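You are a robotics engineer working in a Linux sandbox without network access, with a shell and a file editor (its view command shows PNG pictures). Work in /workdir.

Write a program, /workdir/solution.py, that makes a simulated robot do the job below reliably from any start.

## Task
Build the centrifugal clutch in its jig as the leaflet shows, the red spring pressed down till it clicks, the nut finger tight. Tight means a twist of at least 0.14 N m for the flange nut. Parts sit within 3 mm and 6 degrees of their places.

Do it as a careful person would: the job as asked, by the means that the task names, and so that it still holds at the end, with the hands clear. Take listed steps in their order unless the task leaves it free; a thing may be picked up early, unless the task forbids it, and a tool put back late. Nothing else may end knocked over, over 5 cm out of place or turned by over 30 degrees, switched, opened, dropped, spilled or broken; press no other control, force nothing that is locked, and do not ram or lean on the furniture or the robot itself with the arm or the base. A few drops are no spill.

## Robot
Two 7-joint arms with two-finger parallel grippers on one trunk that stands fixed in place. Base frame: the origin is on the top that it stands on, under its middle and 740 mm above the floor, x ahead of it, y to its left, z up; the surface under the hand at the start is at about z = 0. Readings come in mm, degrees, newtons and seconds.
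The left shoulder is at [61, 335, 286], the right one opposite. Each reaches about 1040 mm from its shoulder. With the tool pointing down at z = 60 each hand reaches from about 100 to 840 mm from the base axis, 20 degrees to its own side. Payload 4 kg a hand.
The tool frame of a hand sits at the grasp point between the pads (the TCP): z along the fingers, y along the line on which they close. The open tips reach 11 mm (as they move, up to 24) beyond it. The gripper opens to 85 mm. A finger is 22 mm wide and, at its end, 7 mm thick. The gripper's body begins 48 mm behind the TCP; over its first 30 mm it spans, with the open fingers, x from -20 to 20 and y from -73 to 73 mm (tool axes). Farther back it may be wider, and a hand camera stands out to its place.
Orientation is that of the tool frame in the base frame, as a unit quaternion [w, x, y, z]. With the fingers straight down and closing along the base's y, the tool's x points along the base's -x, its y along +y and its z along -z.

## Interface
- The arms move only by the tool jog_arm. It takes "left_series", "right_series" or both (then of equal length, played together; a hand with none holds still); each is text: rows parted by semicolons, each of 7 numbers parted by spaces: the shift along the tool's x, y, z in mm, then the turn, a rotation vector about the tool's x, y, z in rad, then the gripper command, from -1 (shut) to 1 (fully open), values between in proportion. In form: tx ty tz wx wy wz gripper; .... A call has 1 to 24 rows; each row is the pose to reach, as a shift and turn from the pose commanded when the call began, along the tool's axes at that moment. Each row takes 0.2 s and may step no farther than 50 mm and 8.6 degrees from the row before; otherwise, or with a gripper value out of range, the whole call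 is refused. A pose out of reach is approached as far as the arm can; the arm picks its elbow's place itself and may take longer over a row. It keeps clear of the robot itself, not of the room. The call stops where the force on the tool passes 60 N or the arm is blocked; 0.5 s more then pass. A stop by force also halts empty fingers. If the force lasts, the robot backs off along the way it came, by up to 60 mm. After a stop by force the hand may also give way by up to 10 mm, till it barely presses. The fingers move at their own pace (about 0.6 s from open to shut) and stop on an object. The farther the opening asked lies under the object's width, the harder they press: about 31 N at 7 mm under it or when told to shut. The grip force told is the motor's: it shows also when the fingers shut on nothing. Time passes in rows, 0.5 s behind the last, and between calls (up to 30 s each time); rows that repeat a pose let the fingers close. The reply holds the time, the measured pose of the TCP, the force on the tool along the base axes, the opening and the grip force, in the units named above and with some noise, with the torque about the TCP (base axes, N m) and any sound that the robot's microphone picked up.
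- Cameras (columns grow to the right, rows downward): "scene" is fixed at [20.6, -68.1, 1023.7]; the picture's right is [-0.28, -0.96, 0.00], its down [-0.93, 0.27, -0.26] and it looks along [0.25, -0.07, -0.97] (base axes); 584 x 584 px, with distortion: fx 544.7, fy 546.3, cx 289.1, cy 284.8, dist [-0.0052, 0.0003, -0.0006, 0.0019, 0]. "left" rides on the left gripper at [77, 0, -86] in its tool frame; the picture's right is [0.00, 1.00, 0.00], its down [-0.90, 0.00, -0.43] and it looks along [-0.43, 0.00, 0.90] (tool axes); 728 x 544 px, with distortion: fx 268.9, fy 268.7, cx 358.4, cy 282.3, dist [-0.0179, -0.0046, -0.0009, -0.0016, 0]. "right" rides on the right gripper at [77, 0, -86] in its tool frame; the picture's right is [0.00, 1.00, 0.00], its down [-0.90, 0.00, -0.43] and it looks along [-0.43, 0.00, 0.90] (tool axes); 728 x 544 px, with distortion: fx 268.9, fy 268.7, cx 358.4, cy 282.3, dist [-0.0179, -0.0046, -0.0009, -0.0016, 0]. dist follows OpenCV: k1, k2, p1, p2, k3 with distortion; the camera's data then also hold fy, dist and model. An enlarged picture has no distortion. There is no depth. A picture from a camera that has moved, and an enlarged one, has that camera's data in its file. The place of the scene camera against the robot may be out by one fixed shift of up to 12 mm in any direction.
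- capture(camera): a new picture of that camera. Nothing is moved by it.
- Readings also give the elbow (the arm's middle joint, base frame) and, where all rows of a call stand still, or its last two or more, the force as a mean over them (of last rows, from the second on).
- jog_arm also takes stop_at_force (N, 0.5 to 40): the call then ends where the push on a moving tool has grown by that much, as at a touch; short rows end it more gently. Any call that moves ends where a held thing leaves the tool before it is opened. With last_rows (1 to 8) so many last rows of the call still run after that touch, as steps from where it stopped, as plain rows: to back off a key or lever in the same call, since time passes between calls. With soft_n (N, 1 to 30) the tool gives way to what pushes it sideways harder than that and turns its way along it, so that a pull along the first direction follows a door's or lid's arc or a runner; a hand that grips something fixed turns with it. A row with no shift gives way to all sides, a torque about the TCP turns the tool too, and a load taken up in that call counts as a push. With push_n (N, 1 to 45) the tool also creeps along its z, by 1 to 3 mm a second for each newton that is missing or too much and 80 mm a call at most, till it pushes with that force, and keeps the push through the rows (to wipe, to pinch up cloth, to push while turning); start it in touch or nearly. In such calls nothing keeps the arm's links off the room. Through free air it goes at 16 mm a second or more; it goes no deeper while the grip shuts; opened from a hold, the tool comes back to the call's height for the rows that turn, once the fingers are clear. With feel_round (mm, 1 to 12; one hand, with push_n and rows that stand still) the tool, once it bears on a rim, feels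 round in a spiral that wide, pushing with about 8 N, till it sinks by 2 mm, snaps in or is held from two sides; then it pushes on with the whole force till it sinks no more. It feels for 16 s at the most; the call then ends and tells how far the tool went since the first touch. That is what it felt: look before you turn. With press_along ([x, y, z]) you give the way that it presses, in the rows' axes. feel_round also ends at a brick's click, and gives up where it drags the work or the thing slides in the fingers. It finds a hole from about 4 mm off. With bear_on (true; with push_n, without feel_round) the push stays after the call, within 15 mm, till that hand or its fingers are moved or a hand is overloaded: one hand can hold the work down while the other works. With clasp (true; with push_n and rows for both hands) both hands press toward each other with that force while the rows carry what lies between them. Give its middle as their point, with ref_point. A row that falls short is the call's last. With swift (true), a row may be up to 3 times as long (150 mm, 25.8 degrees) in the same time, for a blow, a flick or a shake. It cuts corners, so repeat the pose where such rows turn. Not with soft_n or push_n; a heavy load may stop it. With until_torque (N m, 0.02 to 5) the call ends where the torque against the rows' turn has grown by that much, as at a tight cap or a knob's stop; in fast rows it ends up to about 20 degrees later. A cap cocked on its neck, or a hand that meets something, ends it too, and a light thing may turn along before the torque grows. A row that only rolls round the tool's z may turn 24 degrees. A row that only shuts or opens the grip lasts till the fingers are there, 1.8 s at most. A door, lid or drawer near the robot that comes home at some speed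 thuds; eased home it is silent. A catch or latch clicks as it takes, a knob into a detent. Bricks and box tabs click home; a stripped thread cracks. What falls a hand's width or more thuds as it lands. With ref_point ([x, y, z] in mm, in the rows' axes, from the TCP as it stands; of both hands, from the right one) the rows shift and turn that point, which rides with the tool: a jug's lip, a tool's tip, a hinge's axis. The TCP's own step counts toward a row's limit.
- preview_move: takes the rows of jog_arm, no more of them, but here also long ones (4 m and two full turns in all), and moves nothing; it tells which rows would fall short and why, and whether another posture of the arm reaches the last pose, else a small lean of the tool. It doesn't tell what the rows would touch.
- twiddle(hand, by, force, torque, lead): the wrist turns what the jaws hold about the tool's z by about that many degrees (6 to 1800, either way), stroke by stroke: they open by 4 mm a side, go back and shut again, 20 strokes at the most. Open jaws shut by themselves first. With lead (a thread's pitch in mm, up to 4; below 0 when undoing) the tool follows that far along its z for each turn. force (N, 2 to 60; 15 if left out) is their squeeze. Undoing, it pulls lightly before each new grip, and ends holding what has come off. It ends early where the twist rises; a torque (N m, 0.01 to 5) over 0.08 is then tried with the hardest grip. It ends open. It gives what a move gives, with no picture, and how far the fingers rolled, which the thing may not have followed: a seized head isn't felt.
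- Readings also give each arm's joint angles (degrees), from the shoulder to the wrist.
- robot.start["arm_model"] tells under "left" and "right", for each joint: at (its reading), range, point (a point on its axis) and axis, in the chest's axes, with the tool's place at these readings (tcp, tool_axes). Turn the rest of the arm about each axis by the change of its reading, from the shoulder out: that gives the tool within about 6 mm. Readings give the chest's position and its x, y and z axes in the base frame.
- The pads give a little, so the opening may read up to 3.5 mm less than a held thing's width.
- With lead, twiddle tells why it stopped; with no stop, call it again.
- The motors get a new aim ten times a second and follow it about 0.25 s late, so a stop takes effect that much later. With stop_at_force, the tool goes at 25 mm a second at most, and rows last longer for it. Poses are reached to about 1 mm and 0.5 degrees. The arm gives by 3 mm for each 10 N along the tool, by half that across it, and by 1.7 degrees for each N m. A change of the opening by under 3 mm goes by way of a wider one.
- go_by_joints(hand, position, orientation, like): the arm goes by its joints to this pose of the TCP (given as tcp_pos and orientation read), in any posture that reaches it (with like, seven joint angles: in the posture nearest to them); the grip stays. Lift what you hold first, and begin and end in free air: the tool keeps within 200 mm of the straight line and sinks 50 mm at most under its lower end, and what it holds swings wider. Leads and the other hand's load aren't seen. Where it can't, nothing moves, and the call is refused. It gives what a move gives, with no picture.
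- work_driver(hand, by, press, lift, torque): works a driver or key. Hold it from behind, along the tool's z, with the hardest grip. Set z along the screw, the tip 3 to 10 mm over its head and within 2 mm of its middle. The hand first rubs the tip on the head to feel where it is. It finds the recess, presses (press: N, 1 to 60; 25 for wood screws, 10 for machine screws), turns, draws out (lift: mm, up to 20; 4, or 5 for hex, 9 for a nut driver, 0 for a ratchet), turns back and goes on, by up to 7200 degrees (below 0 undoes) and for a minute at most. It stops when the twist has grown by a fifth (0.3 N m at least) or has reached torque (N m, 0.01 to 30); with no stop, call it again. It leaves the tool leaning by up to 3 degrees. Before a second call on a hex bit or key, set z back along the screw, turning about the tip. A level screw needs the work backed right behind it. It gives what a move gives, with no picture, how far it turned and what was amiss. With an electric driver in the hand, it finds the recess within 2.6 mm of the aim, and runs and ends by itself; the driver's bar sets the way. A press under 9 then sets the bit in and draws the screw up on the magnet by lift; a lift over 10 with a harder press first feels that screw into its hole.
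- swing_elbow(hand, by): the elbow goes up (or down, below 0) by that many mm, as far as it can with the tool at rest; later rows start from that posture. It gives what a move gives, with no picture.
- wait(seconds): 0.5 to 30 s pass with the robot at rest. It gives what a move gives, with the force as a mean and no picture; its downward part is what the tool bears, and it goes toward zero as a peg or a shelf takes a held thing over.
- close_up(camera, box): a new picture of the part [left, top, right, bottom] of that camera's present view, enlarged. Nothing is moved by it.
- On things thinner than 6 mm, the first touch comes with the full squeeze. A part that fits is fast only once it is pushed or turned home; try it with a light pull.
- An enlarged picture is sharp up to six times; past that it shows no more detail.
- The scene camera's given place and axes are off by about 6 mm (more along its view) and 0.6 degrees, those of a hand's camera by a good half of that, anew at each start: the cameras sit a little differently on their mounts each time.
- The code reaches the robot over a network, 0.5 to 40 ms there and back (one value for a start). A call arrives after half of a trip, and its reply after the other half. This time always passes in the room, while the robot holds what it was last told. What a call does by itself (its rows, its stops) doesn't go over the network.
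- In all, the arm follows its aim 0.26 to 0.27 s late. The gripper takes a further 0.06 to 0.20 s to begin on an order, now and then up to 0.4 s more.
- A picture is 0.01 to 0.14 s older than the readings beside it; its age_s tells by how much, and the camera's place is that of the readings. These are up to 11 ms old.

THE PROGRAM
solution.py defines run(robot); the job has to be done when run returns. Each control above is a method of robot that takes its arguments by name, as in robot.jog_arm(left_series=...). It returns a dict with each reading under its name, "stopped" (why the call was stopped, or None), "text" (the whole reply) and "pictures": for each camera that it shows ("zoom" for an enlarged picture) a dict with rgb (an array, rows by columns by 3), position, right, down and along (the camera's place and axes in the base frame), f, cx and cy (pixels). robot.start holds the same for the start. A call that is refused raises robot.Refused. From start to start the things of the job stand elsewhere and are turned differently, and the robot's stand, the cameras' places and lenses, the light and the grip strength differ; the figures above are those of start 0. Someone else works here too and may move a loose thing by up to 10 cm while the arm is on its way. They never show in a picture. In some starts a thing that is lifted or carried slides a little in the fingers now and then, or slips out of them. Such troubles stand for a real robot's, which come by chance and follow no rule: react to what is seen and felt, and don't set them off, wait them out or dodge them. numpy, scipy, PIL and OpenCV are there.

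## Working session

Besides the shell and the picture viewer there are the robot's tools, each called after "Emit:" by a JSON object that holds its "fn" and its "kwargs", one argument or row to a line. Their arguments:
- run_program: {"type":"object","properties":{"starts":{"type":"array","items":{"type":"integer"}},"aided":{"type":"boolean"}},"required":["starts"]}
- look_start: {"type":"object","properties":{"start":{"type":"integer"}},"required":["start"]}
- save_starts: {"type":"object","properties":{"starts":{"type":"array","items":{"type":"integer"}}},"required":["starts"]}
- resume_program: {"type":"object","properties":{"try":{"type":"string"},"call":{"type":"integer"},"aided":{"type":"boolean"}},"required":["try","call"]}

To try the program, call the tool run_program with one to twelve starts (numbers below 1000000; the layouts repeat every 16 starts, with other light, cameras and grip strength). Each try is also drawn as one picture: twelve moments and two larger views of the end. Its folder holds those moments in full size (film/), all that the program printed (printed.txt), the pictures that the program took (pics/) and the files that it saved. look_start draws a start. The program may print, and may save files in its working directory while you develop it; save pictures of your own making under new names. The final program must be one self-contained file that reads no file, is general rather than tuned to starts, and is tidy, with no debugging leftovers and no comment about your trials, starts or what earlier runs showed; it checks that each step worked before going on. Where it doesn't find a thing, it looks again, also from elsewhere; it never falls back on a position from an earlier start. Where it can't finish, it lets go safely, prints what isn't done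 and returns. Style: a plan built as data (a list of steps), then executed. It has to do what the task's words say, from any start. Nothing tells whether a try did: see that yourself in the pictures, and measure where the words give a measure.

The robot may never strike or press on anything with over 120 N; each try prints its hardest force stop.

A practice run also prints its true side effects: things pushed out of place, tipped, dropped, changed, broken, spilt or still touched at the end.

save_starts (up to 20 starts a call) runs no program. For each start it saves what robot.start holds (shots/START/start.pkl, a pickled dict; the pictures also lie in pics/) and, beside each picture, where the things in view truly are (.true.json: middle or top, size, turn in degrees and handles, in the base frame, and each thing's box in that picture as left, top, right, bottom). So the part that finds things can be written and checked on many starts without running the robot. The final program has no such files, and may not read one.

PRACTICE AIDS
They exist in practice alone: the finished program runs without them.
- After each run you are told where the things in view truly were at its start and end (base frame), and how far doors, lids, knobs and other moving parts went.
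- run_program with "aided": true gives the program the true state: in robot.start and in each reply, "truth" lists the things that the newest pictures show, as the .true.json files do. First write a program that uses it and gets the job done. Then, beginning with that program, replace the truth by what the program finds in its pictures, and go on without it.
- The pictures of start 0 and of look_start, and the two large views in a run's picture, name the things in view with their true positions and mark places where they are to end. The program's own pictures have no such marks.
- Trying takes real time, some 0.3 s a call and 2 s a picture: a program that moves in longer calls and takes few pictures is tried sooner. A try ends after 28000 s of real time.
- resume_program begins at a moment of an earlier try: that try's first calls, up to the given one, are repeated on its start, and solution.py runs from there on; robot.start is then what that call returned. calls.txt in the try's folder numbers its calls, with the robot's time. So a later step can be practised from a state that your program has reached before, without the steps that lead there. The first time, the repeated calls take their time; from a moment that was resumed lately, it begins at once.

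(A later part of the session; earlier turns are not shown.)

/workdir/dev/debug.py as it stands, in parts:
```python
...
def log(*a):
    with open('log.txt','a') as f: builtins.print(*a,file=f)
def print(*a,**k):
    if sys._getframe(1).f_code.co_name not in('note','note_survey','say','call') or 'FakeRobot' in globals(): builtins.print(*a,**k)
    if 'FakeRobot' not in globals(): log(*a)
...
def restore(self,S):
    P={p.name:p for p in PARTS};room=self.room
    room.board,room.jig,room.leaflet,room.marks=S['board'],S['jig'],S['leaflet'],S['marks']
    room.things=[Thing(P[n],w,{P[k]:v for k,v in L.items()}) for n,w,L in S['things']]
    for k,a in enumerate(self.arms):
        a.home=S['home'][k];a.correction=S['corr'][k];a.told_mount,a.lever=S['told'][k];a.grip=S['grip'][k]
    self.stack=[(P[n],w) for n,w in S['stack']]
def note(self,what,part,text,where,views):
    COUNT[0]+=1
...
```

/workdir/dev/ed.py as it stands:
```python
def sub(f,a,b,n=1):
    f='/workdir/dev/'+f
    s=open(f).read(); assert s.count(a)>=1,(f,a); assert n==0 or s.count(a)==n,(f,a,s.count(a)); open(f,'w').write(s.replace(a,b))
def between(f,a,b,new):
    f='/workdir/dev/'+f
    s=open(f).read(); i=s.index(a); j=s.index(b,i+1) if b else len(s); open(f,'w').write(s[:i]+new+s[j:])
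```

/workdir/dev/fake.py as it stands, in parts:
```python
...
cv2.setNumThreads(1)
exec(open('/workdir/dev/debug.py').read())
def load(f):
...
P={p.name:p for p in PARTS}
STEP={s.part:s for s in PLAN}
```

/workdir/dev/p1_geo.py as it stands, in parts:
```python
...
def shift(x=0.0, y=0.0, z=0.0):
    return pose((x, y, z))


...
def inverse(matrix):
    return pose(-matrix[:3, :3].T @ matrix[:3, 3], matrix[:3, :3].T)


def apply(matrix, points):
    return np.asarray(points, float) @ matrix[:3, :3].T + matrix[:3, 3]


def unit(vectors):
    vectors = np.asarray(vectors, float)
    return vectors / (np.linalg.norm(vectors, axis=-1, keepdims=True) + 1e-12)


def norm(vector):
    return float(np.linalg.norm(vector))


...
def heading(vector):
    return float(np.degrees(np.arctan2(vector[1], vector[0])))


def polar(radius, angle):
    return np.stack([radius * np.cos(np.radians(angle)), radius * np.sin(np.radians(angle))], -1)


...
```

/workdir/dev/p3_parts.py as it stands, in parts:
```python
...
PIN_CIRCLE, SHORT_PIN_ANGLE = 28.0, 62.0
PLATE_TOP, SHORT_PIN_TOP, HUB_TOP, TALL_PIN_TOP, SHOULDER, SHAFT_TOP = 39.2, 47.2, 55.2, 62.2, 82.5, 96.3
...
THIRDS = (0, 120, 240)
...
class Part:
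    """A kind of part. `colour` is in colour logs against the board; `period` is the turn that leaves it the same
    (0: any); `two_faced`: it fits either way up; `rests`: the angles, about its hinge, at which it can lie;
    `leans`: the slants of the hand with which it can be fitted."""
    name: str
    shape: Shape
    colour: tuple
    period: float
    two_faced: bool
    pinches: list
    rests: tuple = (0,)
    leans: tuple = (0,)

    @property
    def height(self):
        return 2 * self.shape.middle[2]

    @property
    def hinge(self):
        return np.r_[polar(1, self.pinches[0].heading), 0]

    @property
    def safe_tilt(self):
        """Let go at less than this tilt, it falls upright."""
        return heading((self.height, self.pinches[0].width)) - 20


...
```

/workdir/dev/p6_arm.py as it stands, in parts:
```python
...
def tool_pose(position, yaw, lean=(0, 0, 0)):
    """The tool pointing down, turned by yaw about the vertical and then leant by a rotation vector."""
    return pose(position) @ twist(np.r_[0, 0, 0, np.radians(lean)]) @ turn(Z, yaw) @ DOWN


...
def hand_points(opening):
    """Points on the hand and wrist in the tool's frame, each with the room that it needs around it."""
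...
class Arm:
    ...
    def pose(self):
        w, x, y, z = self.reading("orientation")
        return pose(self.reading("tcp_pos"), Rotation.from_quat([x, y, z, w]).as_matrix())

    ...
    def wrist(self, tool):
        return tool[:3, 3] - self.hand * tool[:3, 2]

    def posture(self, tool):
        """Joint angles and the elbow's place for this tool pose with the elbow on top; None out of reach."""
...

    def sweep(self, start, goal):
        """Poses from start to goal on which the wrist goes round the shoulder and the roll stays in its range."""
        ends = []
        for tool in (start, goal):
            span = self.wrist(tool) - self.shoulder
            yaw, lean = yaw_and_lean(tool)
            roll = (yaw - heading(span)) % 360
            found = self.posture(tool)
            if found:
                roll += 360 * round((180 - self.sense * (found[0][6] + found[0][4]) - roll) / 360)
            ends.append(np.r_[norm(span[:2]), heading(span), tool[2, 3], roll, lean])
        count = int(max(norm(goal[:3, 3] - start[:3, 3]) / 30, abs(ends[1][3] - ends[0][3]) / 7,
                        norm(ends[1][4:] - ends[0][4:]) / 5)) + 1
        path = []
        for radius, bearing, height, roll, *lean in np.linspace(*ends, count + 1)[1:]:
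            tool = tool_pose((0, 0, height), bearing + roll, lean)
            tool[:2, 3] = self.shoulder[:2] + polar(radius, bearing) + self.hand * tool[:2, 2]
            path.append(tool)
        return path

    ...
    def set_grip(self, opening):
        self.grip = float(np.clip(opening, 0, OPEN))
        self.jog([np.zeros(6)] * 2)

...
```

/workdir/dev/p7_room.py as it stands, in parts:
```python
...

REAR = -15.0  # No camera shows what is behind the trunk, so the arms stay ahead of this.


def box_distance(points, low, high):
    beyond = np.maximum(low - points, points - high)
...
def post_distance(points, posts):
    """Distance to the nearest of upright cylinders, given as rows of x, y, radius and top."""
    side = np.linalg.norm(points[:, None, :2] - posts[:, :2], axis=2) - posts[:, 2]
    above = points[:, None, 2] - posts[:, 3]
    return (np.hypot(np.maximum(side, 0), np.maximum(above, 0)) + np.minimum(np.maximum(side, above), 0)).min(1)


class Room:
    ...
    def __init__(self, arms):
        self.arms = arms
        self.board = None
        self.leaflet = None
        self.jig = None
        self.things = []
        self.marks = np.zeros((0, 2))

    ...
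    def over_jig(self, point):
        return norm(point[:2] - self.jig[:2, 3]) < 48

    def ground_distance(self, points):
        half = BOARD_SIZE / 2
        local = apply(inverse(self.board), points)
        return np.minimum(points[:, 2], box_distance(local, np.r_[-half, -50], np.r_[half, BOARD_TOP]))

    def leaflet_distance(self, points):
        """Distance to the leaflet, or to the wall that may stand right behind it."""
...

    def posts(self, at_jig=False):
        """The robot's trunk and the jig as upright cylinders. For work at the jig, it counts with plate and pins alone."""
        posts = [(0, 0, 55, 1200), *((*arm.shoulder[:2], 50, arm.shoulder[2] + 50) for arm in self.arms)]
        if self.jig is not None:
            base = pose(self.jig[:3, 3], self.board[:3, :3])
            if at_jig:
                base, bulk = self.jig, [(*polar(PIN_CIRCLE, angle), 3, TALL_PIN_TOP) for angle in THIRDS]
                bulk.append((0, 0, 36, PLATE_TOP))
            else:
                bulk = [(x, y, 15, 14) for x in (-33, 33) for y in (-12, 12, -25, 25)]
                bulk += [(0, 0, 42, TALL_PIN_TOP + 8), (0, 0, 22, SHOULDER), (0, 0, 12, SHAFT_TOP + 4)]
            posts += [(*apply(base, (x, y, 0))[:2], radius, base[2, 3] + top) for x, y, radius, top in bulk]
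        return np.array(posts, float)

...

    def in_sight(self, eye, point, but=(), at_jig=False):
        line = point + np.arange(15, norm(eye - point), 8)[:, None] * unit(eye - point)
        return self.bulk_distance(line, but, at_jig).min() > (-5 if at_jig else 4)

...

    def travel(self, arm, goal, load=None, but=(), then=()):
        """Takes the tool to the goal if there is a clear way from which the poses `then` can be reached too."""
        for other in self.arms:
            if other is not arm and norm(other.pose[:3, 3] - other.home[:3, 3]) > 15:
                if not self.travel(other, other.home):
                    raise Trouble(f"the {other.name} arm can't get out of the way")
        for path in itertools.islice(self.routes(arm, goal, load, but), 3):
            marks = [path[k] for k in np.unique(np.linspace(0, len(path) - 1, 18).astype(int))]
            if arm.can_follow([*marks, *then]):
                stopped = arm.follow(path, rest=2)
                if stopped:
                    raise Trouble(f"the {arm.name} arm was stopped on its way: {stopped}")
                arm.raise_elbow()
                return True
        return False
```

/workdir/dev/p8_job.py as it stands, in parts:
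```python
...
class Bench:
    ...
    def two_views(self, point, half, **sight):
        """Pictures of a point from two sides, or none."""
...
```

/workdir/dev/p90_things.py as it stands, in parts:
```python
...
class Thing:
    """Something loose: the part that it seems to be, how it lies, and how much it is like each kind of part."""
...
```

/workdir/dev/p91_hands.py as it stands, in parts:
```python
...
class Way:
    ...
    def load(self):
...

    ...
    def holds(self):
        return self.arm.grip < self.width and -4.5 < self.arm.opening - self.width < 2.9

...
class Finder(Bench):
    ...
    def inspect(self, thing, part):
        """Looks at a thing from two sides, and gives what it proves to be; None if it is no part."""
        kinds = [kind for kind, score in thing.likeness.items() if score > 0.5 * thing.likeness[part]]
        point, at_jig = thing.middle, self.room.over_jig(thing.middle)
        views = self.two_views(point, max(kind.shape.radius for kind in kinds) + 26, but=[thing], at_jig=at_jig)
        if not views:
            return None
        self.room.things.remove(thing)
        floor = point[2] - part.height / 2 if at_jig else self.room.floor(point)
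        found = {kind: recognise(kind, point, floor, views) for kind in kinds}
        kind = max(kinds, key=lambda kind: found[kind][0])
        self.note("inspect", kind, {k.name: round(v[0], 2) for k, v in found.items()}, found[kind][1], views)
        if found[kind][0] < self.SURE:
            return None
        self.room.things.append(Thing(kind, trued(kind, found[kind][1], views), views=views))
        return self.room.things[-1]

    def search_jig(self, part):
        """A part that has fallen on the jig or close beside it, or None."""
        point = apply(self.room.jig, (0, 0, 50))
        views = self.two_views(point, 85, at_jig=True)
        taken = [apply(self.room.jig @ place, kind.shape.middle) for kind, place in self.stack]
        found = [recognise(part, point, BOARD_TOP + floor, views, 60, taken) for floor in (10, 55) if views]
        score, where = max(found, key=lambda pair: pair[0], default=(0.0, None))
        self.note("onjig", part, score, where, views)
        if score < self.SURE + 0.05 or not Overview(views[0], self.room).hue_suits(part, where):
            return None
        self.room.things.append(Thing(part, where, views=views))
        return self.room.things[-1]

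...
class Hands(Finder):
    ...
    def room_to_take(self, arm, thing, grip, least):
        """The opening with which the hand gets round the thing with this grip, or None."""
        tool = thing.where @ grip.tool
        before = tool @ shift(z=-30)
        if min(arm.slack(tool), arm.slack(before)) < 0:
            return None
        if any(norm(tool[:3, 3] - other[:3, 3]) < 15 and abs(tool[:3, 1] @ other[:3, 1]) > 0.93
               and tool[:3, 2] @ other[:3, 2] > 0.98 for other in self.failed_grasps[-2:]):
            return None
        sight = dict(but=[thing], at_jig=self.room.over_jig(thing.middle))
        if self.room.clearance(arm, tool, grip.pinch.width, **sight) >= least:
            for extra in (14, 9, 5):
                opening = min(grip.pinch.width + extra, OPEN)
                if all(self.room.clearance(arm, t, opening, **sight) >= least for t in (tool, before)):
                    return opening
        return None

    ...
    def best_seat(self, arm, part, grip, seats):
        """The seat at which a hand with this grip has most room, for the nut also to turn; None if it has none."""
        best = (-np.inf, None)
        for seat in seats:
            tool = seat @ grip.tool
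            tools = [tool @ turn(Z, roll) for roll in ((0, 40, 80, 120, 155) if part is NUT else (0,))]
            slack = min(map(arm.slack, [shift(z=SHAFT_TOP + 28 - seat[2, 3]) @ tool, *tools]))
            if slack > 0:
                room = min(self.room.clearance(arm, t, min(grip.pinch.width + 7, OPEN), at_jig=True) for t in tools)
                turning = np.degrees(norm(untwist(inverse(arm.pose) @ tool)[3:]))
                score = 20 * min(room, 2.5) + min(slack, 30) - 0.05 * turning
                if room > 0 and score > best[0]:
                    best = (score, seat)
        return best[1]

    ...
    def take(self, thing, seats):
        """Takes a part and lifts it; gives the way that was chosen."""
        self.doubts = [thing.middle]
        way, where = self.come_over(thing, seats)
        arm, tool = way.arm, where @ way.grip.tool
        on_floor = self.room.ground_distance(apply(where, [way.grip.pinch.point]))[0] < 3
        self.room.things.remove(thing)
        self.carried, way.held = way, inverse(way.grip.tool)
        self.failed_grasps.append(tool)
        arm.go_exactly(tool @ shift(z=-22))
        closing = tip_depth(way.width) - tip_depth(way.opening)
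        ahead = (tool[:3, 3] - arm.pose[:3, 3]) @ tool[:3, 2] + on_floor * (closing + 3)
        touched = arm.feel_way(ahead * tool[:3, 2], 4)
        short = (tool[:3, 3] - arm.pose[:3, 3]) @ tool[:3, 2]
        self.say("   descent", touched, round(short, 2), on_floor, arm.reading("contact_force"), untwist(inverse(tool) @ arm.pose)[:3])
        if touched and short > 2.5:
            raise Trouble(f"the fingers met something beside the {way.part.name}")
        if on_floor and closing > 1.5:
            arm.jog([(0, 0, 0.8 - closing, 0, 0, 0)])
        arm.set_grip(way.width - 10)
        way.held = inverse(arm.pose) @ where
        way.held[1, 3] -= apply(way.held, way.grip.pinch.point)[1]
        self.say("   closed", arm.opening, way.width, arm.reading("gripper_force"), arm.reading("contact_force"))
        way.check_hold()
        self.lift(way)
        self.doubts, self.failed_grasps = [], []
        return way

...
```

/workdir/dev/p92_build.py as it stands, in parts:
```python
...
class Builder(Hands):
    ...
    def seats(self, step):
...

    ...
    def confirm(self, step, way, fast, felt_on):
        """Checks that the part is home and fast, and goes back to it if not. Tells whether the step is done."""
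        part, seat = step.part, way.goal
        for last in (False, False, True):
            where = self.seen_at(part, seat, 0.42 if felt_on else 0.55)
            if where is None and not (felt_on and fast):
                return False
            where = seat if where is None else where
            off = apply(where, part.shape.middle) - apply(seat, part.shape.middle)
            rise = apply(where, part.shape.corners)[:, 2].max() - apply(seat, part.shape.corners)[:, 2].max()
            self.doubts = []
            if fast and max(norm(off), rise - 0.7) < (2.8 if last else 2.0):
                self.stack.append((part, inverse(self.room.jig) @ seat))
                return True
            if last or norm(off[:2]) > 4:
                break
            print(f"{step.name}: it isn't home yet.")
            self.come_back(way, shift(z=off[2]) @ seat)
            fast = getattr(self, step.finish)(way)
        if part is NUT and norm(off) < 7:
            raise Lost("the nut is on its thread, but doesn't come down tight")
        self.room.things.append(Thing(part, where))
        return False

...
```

```bash
cd /workdir && cat > /tmp/fix4.py <<'EOF'
exec(open('/workdir/dev/ed.py').read())
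sub('p7_room.py','REAR = -15.0','REAR = -45.0')
sub('p7_room.py','''        self.things = []
''','''        self.things, self.built = [], []
''')
between('p7_room.py','    def posts(self','    def in_sight(','''    def posts(self, jig=ROUGH):
        """The robot's trunk and the jig as upright cylinders."""
        posts = [(0, 0, 55, 1200), *((*arm.shoulder[:2], 50, arm.shoulder[2] + 50) for arm in self.arms)]
        if self.jig is not None:
            base = pose(self.jig[:3, 3], self.board[:3, :3])
            if jig == ROUGH:
                bulk = [(x, y, 15, 14) for x in (-33, 33) for y in (-12, 12, -25, 25)]
                bulk += [(0, 0, 42, TALL_PIN_TOP + 8), (0, 0, 22, SHOULDER), (0, 0, 12, SHAFT_TOP + 4)]
            else:
                base, bulk = self.jig, [(*polar(PIN_CIRCLE, angle), 3, TALL_PIN_TOP) for angle in THIRDS]
                bulk += [(0, 0, 36, PLATE_TOP)] + [(0, 0, 11, HUB_TOP), (0, 0, 6, SHAFT_TOP)] * (jig == FULL)
            posts += [(*apply(base, (x, y, 0))[:2], radius, base[2, 3] + top) for x, y, radius, top in bulk]
        return np.array(posts, float)

    def bulk_distance(self, points, but=(), jig=ROUGH):
        """Distance to whatever stands on the table."""
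        distance = np.minimum(self.leaflet_distance(points), post_distance(points, self.posts(jig)))
        for thing in self.things + self.built * (jig == FULL):
            if thing.solid and thing not in but:
                distance = np.minimum(distance, thing.distance(points))
        return distance

    def clearance(self, arm, tool, opening, load=None, but=(), jig=ROUGH):
        """The least room to spare round the arm, and round the points of its load, with the tool at this pose."""
        hand = hand_points(round(opening))
        points, needs = [apply(tool, hand[:, :3])], [hand[:, 3]]
        found = arm.posture(tool)
        if found:
            points.append(np.linspace(arm.wrist(tool), found[1], 5)[1:])
            needs.append(np.linspace(54, 60, 4))
        if load is not None:
            points.append(apply(tool, load))
            needs.append(np.full(len(load), 6.0))
        points, needs = np.vstack(points), np.concatenate(needs)
        other = next(other for other in self.arms if other is not arm)
        balls = other.balls_at_home()
        distances = [self.ground_distance(points), self.bulk_distance(points, but, jig), points[:, 0] - REAR,
                     (np.linalg.norm(points[:, None] - balls[:, :3], axis=2) - balls[:, 3]).min(1)]
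        return float((np.min(distances, 0) - needs).min())

''')
between('p7_room.py','    def in_sight(','    def travel(','''    def in_sight(self, eye, point, but=(), jig=ROUGH):
        line = point + np.arange(15, norm(eye - point), 8)[:, None] * unit(eye - point)
        return self.bulk_distance(line, but, jig).min() > (4 if jig == ROUGH else -5)

    def raised(self, arm, tool, height):
        """The tool lifted to a height, and brought in or out as far as the arm needs for that."""
        if tool[2, 3] >= height:
            return tool
        outward = np.r_[unit(arm.wrist(tool)[:2] - arm.shoulder[:2]), 0]
        options = [pose(step * outward + (height - tool[2, 3]) * Z) @ tool for step in (0, -20, 20, -50, 50, -90, 90)]
        return max(options, key=lambda top: min(arm.slack(top) + 2, self.clearance(arm, top, arm.grip) - 8, 0))

    def routes(self, arm, goal, load=None, but=()):
        """Clear ways from where the tool is to the goal: the roomy ones first, and of them the lowest."""
        start, heights = arm.pose, (100, 150, 190, 250, 330)
        ups, downs = ({z: self.raised(arm, end, z) for z in heights} for end in (start, goal))
        ways = [[]] if norm(start[:2, 3] - goal[:2, 3]) < 60 else []
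        ways += [[ups[a], downs[b]] for a, b in sorted(itertools.product(heights, heights), key=sum)]
        for low, high, aside in itertools.product((100, 190), (190, 300), (0, 25, -25)):
            bearing = heading(self.board[:3, 3] - arm.shoulder) + aside
            hub = tool_pose((*arm.shoulder[:2] + polar(420, bearing), high), bearing + 180)
            ways.append([ups[low], hub, downs[190]])
        start_room, goal_room = (self.clearance(arm, tool, arm.grip, load, but) - 1 for tool in (start, goal))

        def clear(tool, room, slack):
            from_start, to_goal = (max(norm(tool[:2, 3] - end[:2, 3]) - 20, 0) / 10 for end in (start, goal))
            room = min(room, start_room + from_start, max(goal_room, -1) + to_goal)
            return arm.slack(tool) >= slack and self.clearance(arm, tool, arm.grip, load, but) >= room

        tried = set()
        for (room, slack), stops in itertools.product(((6, -3), (0, -8)), ways):
            stops = [start, *stops, goal]
            path = [tool for a, b in zip(stops, stops[1:]) if norm(a - b) > 1e-6 for tool in arm.sweep(a, b)]
            mark = np.array(path).tobytes()
            if mark not in tried and all(clear(tool, room, min(slack, arm.slack(start) - 1)) for tool in path):
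                tried.add(mark)
                yield path or [goal]

''')
sub('p7_room.py','''so the arms stay ahead of this.
''','''so the arms stay ahead of this.
# How the jig counts: with a margin all round; as it is, with what is built in it; by back plate and pins alone.
ROUGH, FULL, BARE = "rough", "full", "bare"
''')
sub('p7_room.py','self.routes(arm, goal, load, but), 3)','self.routes(arm, goal, load, but), 4)')
sub('p6_arm.py','''    def sweep(self, start, goal):''','''    def balls_at_home(self):
        """Balls, as rows of middle and radius, that enclose the forearm and the hand at rest."""
        chain = [self.posture(self.home)[1], self.wrist(self.home), apply(self.home, (0, 0, -110))]
        links = np.vstack([np.linspace(a, b, 7) for a, b in zip(chain, chain[1:])])
        hand = apply(self.home, [(0, -35, -50), (0, 35, -50), (0, -35, -5), (0, 35, -5), (80, 0, -90)])
        return np.r_[np.c_[links, np.full(len(links), 62)], np.c_[hand, np.full(len(hand), 48)]]

    def sweep(self, start, goal):''')
sub('p91_hands.py','''        point, at_jig = thing.middle, self.room.over_jig(thing.middle)
        views = self.two_views(point, max(kind.shape.radius for kind in kinds) + 26, but=[thing], at_jig=at_jig)
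''','''        point, at_jig = thing.middle, self.room.over_jig(thing.middle)
        half = max(kind.shape.radius for kind in kinds) + 26
        views = self.two_views(point, half, but=[thing], jig=FULL if at_jig else ROUGH)
''')
sub('p91_hands.py','self.two_views(point, 85, at_jig=True)','self.two_views(point, 85, jig=BARE)')
sub('p91_hands.py','sight = dict(but=[thing], at_jig=self.room.over_jig(thing.middle))','sight = dict(but=[thing], jig=FULL if self.room.over_jig(thing.middle) else ROUGH)')
sub('p91_hands.py','OPEN), at_jig=True)','OPEN), jig=BARE)')
sub('p92_build.py','at_jig=True','jig=BARE',2)
sub('p92_build.py','''                self.stack.append((part, inverse(self.room.jig) @ seat))
''','''                self.stack.append((part, inverse(self.room.jig) @ seat))
                self.room.built.append(Thing(part, seat))
''')
sub('debug.py',"    self.stack=[(P[n],w) for n,w in S['stack']]\n","    self.stack=[(P[n],w) for n,w in S['stack']];room.built=[Thing(p,room.jig@w) for p,w in self.stack]\n")
sub('p3_parts.py','''    leans: tuple = (0,)
''','''    leans: tuple = (0,)
    squeeze: float = 10.0
''')
sub('p91_hands.py','arm.set_grip(way.width - 10)','arm.set_grip(way.width - way.part.squeeze)')
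sub('p91_hands.py','return self.arm.grip < self.width and -4.5 < self.arm.opening - self.width < 2.9','''least = max(self.arm.grip + 1.2, self.width - 4.5)
        return self.arm.grip < self.width and least < self.arm.opening < self.width + 2.9''')
EOF
python3 /tmp/fix4.py; grep -n "at_jig" dev/p*.py; cat > /tmp/h.py <<'EOF'
exec(open('/workdir/dev/fake.py').read())
def show(g):
    t=time.time();p=next(g,None);print('   ',None if p is None else [tuple(t[:3,3].round().astype(int).tolist()) for t in p[::3]],round(time.time()-t,1))
for f,k in (('014_start29/n021*pkl',0),('014_start22/n037*pkl',1),('014_start24/n029*pkl',1)):
    b,D=load(f);arm=b.arms[k];print(f);show(b.room.routes(arm,arm.home))
for f,k in (('014_start18/n011*pkl',1),('014_start23/n041*pkl',0),('014_start24/n032*pkl',0),('014_start25/n044*pkl',0),('014_start30/n041*pkl',0)):
    b,D=load(f);arm=b.arms[k];part=P[D['part']];print(f)
    b.room.things=[t for t in b.room.things if norm(t.middle-apply(D['where'],part.shape.middle))>15]
    th=Thing(part,D['where']);way=next(w for w in b.ways(th,b.seats(STEP[part])) if w.arm is arm)
    start=shift(z=40)@th.where@way.grip.tool@shift(z=-12);arm.grip=way.width-10;way.held=inverse(way.grip.tool)
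    q=Rotation.from_matrix(start[:3,:3]).as_quat();b.link.readings[arm.name+'_tcp_pos']=start[:3,3];b.link.readings[arm.name+'_orientation']=np.roll(q,1)
    goal=shift(z=SHAFT_TOP+14-STEP[part].seat if way.to_jig else 25)@way.goal@way.grip.tool
    show(b.room.routes(arm,goal,way.load))
EOF
python3 /tmp/h.py; python3 - <<'EOF'
import glob,pickle,re
for d in sorted(glob.glob('/workdir/runs/014*')):
    S=pickle.load(open(sorted(glob.glob(d+'/state*'))[0],'rb'));L=open(d+'/log.txt').read()
    print(d[-7:],S['jig'][2,3].round(2),re.findall(r'down \w+ (\S+)',L))
EOF
```

```text
dev/p91_hands.py:62:        point, at_jig = thing.middle, self.room.over_jig(thing.middle)
dev/p91_hands.py:64:        views = self.two_views(point, half, but=[thing], jig=FULL if at_jig else ROUGH)
dev/p91_hands.py:68:        floor = point[2] - part.height / 2 if at_jig else self.room.floor(point)
014_start29/n021*pkl
    [(288, 285, 145), (318, 332, 211), (334, 390, 278), (332, 457, 345)] 0.2
014_start22/n037*pkl
    [(270, -288, 132), (301, -331, 196), (322, -381, 260), (332, -437, 324)] 0.2
014_start24/n029*pkl
    [(226, -292, 177), (285, -325, 233), (323, -382, 289), (332, -457, 345)] 0.1
014_start18/n011*pkl
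    None 15.4
014_start23/n041*pkl
    [(257, -321, 124), (279, -258, 149), (306, -179, 147), (320, -100, 146)] 0.5
014_start24/n032*pkl
    [(196, -328, 122), (223, -273, 150), (252, -188, 151), (267, -105, 152)] 0.5
014_start25/n044*pkl
    [(210, -330, 124), (234, -273, 149), (259, -186, 147), (270, -100, 146)] 0.5
014_start30/n041*pkl
    [(210, -330, 124), (234, -273, 149), (258, -186, 147), (270, -100, 146)] 0.5
start17 12.76 ['21.52', '7.14', '4.92', '0.39', '3.64', '0.66', '0.63', '-0.44', '2.84', '8.51']
start18 13.7 ['-0.45', '4.74', '5.85', '-0.32']
start19 13.71 ['0.14', '4.0', '4.22', '-0.18', '3.4', '0.29', '16.19', '-0.65', '2.43', '9.35']
start21 14.28 ['-0.53', '4.87', '4.29', '-0.67', '0.74', '0.46', '-0.47', '-1.08', '1.38', '7.19']
start22 13.54 ['-0.05', '5.32', '3.18', '-0.7', '2.81', '23.45', '16.08', '-1.26', '12.28', '10.06']
start23 13.68 ['0.44', '5.33', '5.44', '-0.39', '2.41', '0.64', '16.74', '-0.11']
start24 13.81 ['-0.82', '5.48', '4.43', '-0.35', '1.29', '0.22']
start25 13.66 ['-0.07', '5.66', '5.17', '-0.25', '2.73', '0.79', '0.4', '-0.45', '0.31', '7.6']
start26 14.16 ['-1.08', '5.02', '22.62', '6.64', '-0.49', '2.11', '-0.15', '-0.21', '-0.74', '1.75', '7.8']
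start28 13.35 ['0.7', '4.77', '5.28', '-0.07', '2.13', '0.53', '16.68', '0.09', '1.59', '9.22']
start29 13.81 ['-0.51', '5.67', '5.39', '-0.3']
start30 13.52 ['-1.34', '4.8', '5.87', '-0.75', '2.09', '-0.14', '16.5', '-0.85']
```

```bash
cd /workdir; ls; ls dev; wc -l dev/p*.py; ls runs | tail -30
```

```text
build.py
dev
log.sh
mont.py
pics
runs
shots
solution.py
start0
tt.py
__pycache__
base0.py
cal14.pkl
debug.py
ed.py
ex.py
fake.py
jigfit.pkl
layout.py
lib.py
main_aided.py
meas.py
p1_geo.py
p2_shape.py
p3_parts.py
p4_view.py
p5_find.py
p6_arm.py
p7_room.py
p8_job.py
p90_things.py
p91_hands.py
p92_build.py
pf.pkl
pf2.pkl
resume.py
   93 dev/p1_geo.py
  122 dev/p2_shape.py
  123 dev/p3_parts.py
  170 dev/p4_view.py
  200 dev/p5_find.py
  258 dev/p6_arm.py
  148 dev/p7_room.py
  137 dev/p8_job.py
  225 dev/p90_things.py
  344 dev/p91_hands.py
  204 dev/p92_build.py
 2024 total
008_start3
008_start5
008_start6
008_start7
008_start8
008_start9
009_start11
009_start15
009_start3
010_start11
011_start11
012_start0
012_start11
012_start12
012_start15
012_start4
012_start8
013_start15
014_start17
014_start18
014_start19
014_start21
014_start22
014_start23
014_start24
014_start25
014_start26
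014_start28
014_start29
014_start30
```

```bash
cd /workdir; cat dev/p1_geo.py dev/p2_shape.py dev/p3_parts.py
```

```text
"""Builds the centrifugal clutch in its jig. Lengths are in mm, angles in degrees, poses are 4 x 4 matrices."""
import functools
import itertools
import re
from dataclasses import dataclass

import cv2
import numpy as np
from scipy.optimize import least_squares
from scipy.spatial import cKDTree
from scipy.spatial.transform import Rotation

X, Y, Z = np.eye(3)


# ---------------------------------------------------------------- poses

def pose(position=(0, 0, 0), rotation=None):
    matrix = np.eye(4)
    matrix[:3, 3] = position
    if rotation is not None:
        matrix[:3, :3] = rotation
    return matrix


def shift(x=0.0, y=0.0, z=0.0):
    return pose((x, y, z))


def turn(axis, angle):
    return pose(rotation=Rotation.from_rotvec(unit(axis) * np.radians(angle)).as_matrix())


def twist(vector):
    """The pose for a shift (first three numbers) and a rotation vector in rad (last three)."""
    return pose(vector[:3], Rotation.from_rotvec(vector[3:]).as_matrix())


def untwist(matrix):
    return np.r_[matrix[:3, 3], Rotation.from_matrix(matrix[:3, :3]).as_rotvec()]


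def inverse(matrix):
    return pose(-matrix[:3, :3].T @ matrix[:3, 3], matrix[:3, :3].T)


def apply(matrix, points):
    return np.asarray(points, float) @ matrix[:3, :3].T + matrix[:3, 3]


def unit(vectors):
    vectors = np.asarray(vectors, float)
    return vectors / (np.linalg.norm(vectors, axis=-1, keepdims=True) + 1e-12)


def norm(vector):
    return float(np.linalg.norm(vector))


def angle_between(a, b):
    return float(np.degrees(np.arccos(np.clip(unit(a) @ unit(b), -1, 1))))


def wrap(angle, period=360.0):
    return (angle + period / 2) % period - period / 2


def heading(vector):
    return float(np.degrees(np.arctan2(vector[1], vector[0])))


def polar(radius, angle):
    return np.stack([radius * np.cos(np.radians(angle)), radius * np.sin(np.radians(angle))], -1)


def swing(a, b):
    """The smallest turn that takes direction a to direction b."""
    axis = np.cross(a, b)
    if norm(axis) < 1e-6:
        axis = np.cross(a, X if abs(unit(a)[0]) < 0.9 else Y)
    return turn(axis, angle_between(a, b))


def turned_in_place(matrix, rotation):
    return pose(matrix[:3, 3], rotation[:3, :3] @ matrix[:3, :3])


def levelled(matrix):
    return turned_in_place(matrix, swing(matrix[:3, 2], Z))


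def tilt_of(matrix):
    return angle_between(matrix[:3, 2], Z)


# ---------------------------------------------------------------- shapes

def arc(radius, start=0.0, end=360.0, at=(0, 0)):
    whole = abs(end - start) == 360
    count = max(3, int(abs(end - start) / 6))
    return polar(radius, np.linspace(start, end, count, endpoint=not whole)) + at


def rectangle(x0, x1, y0, y1):
    return np.array([[x0, y0], [x1, y0], [x1, y1], [x0, y1]], float)


class Shape:
    """A solid made of prisms along z. It knows its edges, and what it hides from a camera."""

    def __init__(self, spacing=1.0, cell=0.5):
        self.spacing, self.cell = spacing, cell
        self.points, self.tangents = np.zeros((0, 3)), np.zeros((0, 3))
        self.walls, self.prisms, self.hoops = [], [], []
        self.grid = None

    def prism(self, outline, z0, z1, holes=(), bevel=0.0, foot=True, drawn=True, hollow=False):
        """Adds a prism with a counter-clockwise outline. A hollow one has only edges, one not drawn only bulk."""
        if not hollow:
            self.prisms.append((outline, holes, z0, z1))
        for loop in [outline, *(hole[::-1] for hole in holes)] if drawn else []:
            along = unit(np.roll(loop, -1, 0) - loop)
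            before = np.roll(along, 1, 0)
            outward = np.c_[along[:, 1], -along[:, 0]]
            cosine = (along * before).sum(1)
            inward = -(outward + np.roll(outward, 1, 0)) / (1 + cosine[:, None])
            self.walls.append((loop, outward, cosine < 0.8, z0, z1 - bevel))
            self.rim(loop, z1 - bevel)
            if bevel:
                self.rim(loop + bevel * inward, z1)
            if foot:
                self.rim(loop, z0)
        return self

    def cylinder(self, radius, z0, z1, at=(0, 0), bore=0.0, **options):
        return self.prism(arc(radius, at=at), z0, z1, [arc(bore, at=at)] if bore else [], **options)

    def hoop(self, radius, thickness):
        self.hoops.append((radius, thickness / 2))
        return self.cylinder(radius + thickness / 3, thickness / 6, thickness * 5 / 6,
                             bore=radius - thickness / 3, drawn=False)

    def rim(self, loop, z):
        closed = np.vstack([loop, loop[:1]])
        run = np.r_[0, np.cumsum(np.linalg.norm(np.diff(closed, axis=0), axis=1))]
        count = max(8, int(run[-1] / self.spacing))
        marks = (np.arange(count) + 0.5) * run[-1] / count
        points = np.c_[np.interp(marks, run, closed[:, 0]), np.interp(marks, run, closed[:, 1]), np.full(count, z)]
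        along = unit(np.diff(closed, axis=0))[np.searchsorted(run, marks) - 1]
        self.points = np.vstack([self.points, points])
        self.tangents = np.vstack([self.tangents, np.c_[along, np.zeros(count)]])

    def build(self):
        """Fills the grid of cells that tells inside from outside."""
        self.corners = np.vstack([np.c_[outline, np.full(len(outline), z)]
                                  for outline, _, *heights in self.prisms for z in heights])
        self.low, self.high = self.corners.min(0) - 1, self.corners.max(0) + 1
        self.middle = (self.low + self.high) / 2
        self.radius = float(np.linalg.norm(self.corners - self.middle, axis=1).max())
        size = np.ceil((self.high - self.low) / self.cell).astype(int) + 1
        self.grid = np.zeros(size, bool)
        for outline, holes, z0, z1 in self.prisms:
            layer = np.zeros(size[:2], np.uint8)
            for loop, value in [(outline, 1), *((hole, 0) for hole in holes)]:
                cells = np.round((loop - self.low[:2]) / self.cell * 16).astype(np.int32)
                cv2.fillPoly(layer, [cells[:, ::-1].copy()], value, shift=4)
            layer = cv2.erode(layer, np.ones((3, 3), np.uint8))
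            first, last = np.round((np.array([z0, z1]) - self.low[2]) / self.cell).astype(int)
            self.grid[:, :, first + 1:last] |= layer[:, :, None] > 0
        inward = np.cross(Z, self.tangents)
        (below, above), (out_below, out_above) = ([self.contains(self.points + side * inward + up * Z)
                                                   for up in (-1.2, 1.2)] for side in (1.0, -1.0))
        flush = below & above & (out_below == out_above)
        self.points, self.tangents = self.points[~flush], self.tangents[~flush]
        return self

    def contains(self, points):
        cells = np.round((points - self.low) / self.cell).astype(int)
        cells = np.clip(cells, 0, np.array(self.grid.shape) - 1)
        return self.grid[cells[..., 0], cells[..., 1], cells[..., 2]]

    def hides(self, points, eye):
        """Which of the points this solid hides from the eye (all in the solid's own frame)."""
        rays = unit(eye - points)
        with np.errstate(divide="ignore", invalid="ignore"):
            a, b = (self.low - points) / rays, (self.high - points) / rays
        enter = np.maximum(np.nanmax(np.minimum(a, b), 1), 0.3)
        leave = np.nanmin(np.maximum(a, b), 1)
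        hidden = np.zeros(len(points), bool)
        hit = leave > enter
        if hit.any():
            steps = enter[hit, None] + np.arange(0, (leave - enter)[hit].max(), 1.6 * self.cell)
            hidden[hit] = self.contains(points[hit, None] + rays[hit, None] * steps[..., None]).any(1)
        return hidden

    def edges(self, eye):
        """Points and directions of the edges and outlines that an eye sees."""
        points, tangents = [self.points], [self.tangents]
        for loop, outward, sharp, z0, z1 in self.walls:
            facing = ((eye[:2] - loop) * outward).sum(1) > 0
            heights = np.arange(z0 + self.spacing / 2, z1, self.spacing)
            for corner in loop[sharp | (facing != np.roll(facing, 1))]:
                points.append(np.c_[np.tile(corner, (len(heights), 1)), heights])
                tangents.append(np.tile(Z, (len(heights), 1)))
        for radius, half in self.hoops:
            angles = np.arange(0, 360, np.degrees(self.spacing / radius))
            core = np.c_[polar(radius, angles), np.full(len(angles), half)]
            along = np.c_[polar(1, angles + 90), np.zeros(len(angles))]
            across = half * unit(np.cross(along, eye - core))
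            points += [core + across, core - across]
            tangents += [along, along]
        points, tangents = np.vstack(points), np.vstack(tangents)
        end_on = np.abs((unit(eye - points) * tangents).sum(1)) > 0.96
        seen = ~self.hides(points, eye) & ~end_on
        return points[seen], tangents[seen]


# ---------------------------------------------------------------- the kit

BOARD_SIZE, BOARD_TOP = np.array([640.0, 300.0]), 14.0
LEAFLET_WIDTH, LEAFLET_HEIGHT, LEAFLET_LEAN, WALL_BEHIND = 420.0, 265.0, 134.0, 212.0
PIN_CIRCLE, SHORT_PIN_ANGLE = 28.0, 62.0
PLATE_TOP, SHORT_PIN_TOP, HUB_TOP, TALL_PIN_TOP, SHOULDER, SHAFT_TOP = 39.2, 47.2, 55.2, 62.2, 82.5, 96.3
THREAD_PITCH, NUT_TORQUE = 1.25, 0.22
THIRDS = (0, 120, 240)


def sector(inner, outer, start, end):
    return np.vstack([arc(outer, start, end), arc(inner, end, start)])


def back_plate_shape():
    shape = Shape(1.2).cylinder(35.5, PLATE_TOP - 2.5, PLATE_TOP, bevel=0.4)
    shape.cylinder(11, PLATE_TOP, HUB_TOP, bevel=0.75).cylinder(6, HUB_TOP, SHOULDER, bevel=0.6)
    shape.cylinder(4.9, SHOULDER, SHAFT_TOP, bevel=0.7, foot=False)
    for angle in THIRDS:
        shape.cylinder(3, PLATE_TOP, TALL_PIN_TOP, at=polar(PIN_CIRCLE, angle), bevel=1.15)
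        shape.cylinder(2.5, PLATE_TOP, SHORT_PIN_TOP, at=polar(PIN_CIRCLE, angle + SHORT_PIN_ANGLE), bevel=1.15)
    return shape.build()


def shoe_shape():
    holes = [arc(3.4, at=polar(27.9, 0)), arc(3.15, at=polar(27.8, 62.3))]
    shape = Shape().prism(sector(12.9, 34, -14, 96.8), 0, 10.1, holes)
    return shape.prism(sector(34, 36.3, 14.4, 96.8), 0.2, 10.1).prism(sector(12.9, 16.9, -14, 96.8), 10.1, 16.1).build()


def cover_shape():
    outline = np.vstack([arc(6.7, angle - 60, angle + 60, polar(PIN_CIRCLE, angle)) for angle in THIRDS])
    return Shape().prism(outline, 0, 2.4, [arc(6.5), *(arc(3.6, at=polar(PIN_CIRCLE, a)) for a in THIRDS)]).build()


def drum_shape():
    holes = [arc(9), *(arc(4.2, at=polar(28, angle)) for angle in range(0, 360, 60))]
    teeth = np.vstack([polar(np.array([16.7, 20.4, 20.4, 16.7]), angle + np.array([-9, -2, 2, 9]))
                       for angle in range(15, 360, 30)])
    shape = Shape(1.5).cylinder(40.3, 0, 25, bore=37.3, drawn=False).cylinder(40.3, 0, 27.3, hollow=True)
    shape.prism(arc(39.5), 25, 28, holes, foot=False).cylinder(14.1, 28, 43.4, bore=9, foot=False)
    return shape.prism(teeth, 35.7, 39.3, [arc(14.1)]).build()


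def nut_shape():
    shape = Shape(0.7).cylinder(11, 0, 1.5, bore=5.1)
    return shape.prism(polar(9.8, np.arange(0, 360, 60)), 1.5, 11.8, [arc(5.1)], bevel=0.6).build()


def ring_shape(radius, bore, height, bevel):
    return Shape(0.7).cylinder(radius, 0, height, bore=bore, bevel=bevel).build()


@dataclass
class Pinch:
    """A way to hold a part: the point between the pads, the heading of the closing line, the width there,
    how far the tips reach past the point, and how far the pads sit to the side of it."""
    point: tuple
    heading: float
    width: float
    depth: float
    aside: float = 0.0
    for_fitting: bool = True


@dataclass(eq=False)
class Part:
    """A kind of part. `colour` is in colour logs against the board; `period` is the turn that leaves it the same
    (0: any); `two_faced`: it fits either way up; `rests`: the angles, about its hinge, at which it can lie;
    `leans`: the slants of the hand with which it can be fitted."""
    name: str
    shape: Shape
    colour: tuple
    period: float
    two_faced: bool
    pinches: list
    rests: tuple = (0,)
    leans: tuple = (0,)
    squeeze: float = 10.0

    @property
    def height(self):
        return 2 * self.shape.middle[2]

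    @property
    def hinge(self):
        return np.r_[polar(1, self.pinches[0].heading), 0]

    @property
    def safe_tilt(self):
        """Let go at less than this tilt, it falls upright."""
        return heading((self.height, self.pinches[0].width)) - 20


def all_round(step, start, *pinch, **options):
    return [Pinch(pinch[0], angle, *pinch[1:], **options) for angle in range(start, 360, step)]


BOARD = Shape(8, 2).prism(rectangle(-1, 1, -1, 1) * BOARD_SIZE / 2, 0, BOARD_TOP, foot=False).build()
BACK_PLATE = back_plate_shape()
STEEL, BLACKENED = (0.2, 0.13, 0.02), (-0.65, 0.14, 0.04)
RED, BRONZE, BRASS = (-0.45, 0.9, -0.04), (-0.8, 0.46, -0.39), (-0.25, 0.23, -0.5)
SHOE = Part("shoe", shoe_shape(), STEEL, 360, False,
            [Pinch((14.35, 13.9, 8), 130.2, 57.9, 3, -3), Pinch((14.35, 13.9, 8), 310.2, 57.9, 3, 3),
             *(Pinch((16.35, 14.4, 7), angle, 29, 4, for_fitting=False) for angle in (41.4, 221.4))], (0, 90, -90, 165))
SPRING = Part("spring", Shape().hoop(20.7, 5).build(), RED, 0, True, all_round(15, 0, (0, 0, 2.5), 46.4, 2, 3))
COVER = Part("cover", cover_shape(), BLACKENED, 120, True,
             [Pinch((*polar(7, a), 1.2), a + flip, 55, 3.2) for a in THIRDS for flip in (0, 180)])
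SLANTS = (0, 12, -12)
SPACER = Part("spacer", ring_shape(12, 6.35, 7.9, 0.4), STEEL, 0, True,
              all_round(15, 0, (0, 0, 4), 24, 2.5), (0, 90), SLANTS)
BUSH = Part("bush", ring_shape(8.55, 6.25, 18, 0.6), BRONZE, 0, True,
            all_round(15, 0, (0, 0, 9), 17, 5), (0, 90), SLANTS)
DRUM = Part("drum", drum_shape(), BLACKENED, 60, False,
            all_round(15, 0, (0, 0, 37.5), 38.5, 6) + all_round(15, 0, (0, 0, 16), 80.6, 8, for_fitting=False),
            (0, 90, 150, 180), SLANTS)
WASHER = Part("washer", ring_shape(13, 5.2, 2.4, 0.3), STEEL, 0, True,
              all_round(15, 0, (0, 0, 1.2), 26, 3.2), (0, 90), SLANTS)
NUT = Part("nut", nut_shape(), BRASS, 60, False,
           all_round(30, 0, (0, 0, 0.8), 22, 4, for_fitting=False) + all_round(60, 30, (0, 0, 7.5), 17, 4), (0, 102, 180))
PARTS = (SHOE, SPRING, COVER, SPACER, BUSH, DRUM, WASHER, NUT)
```

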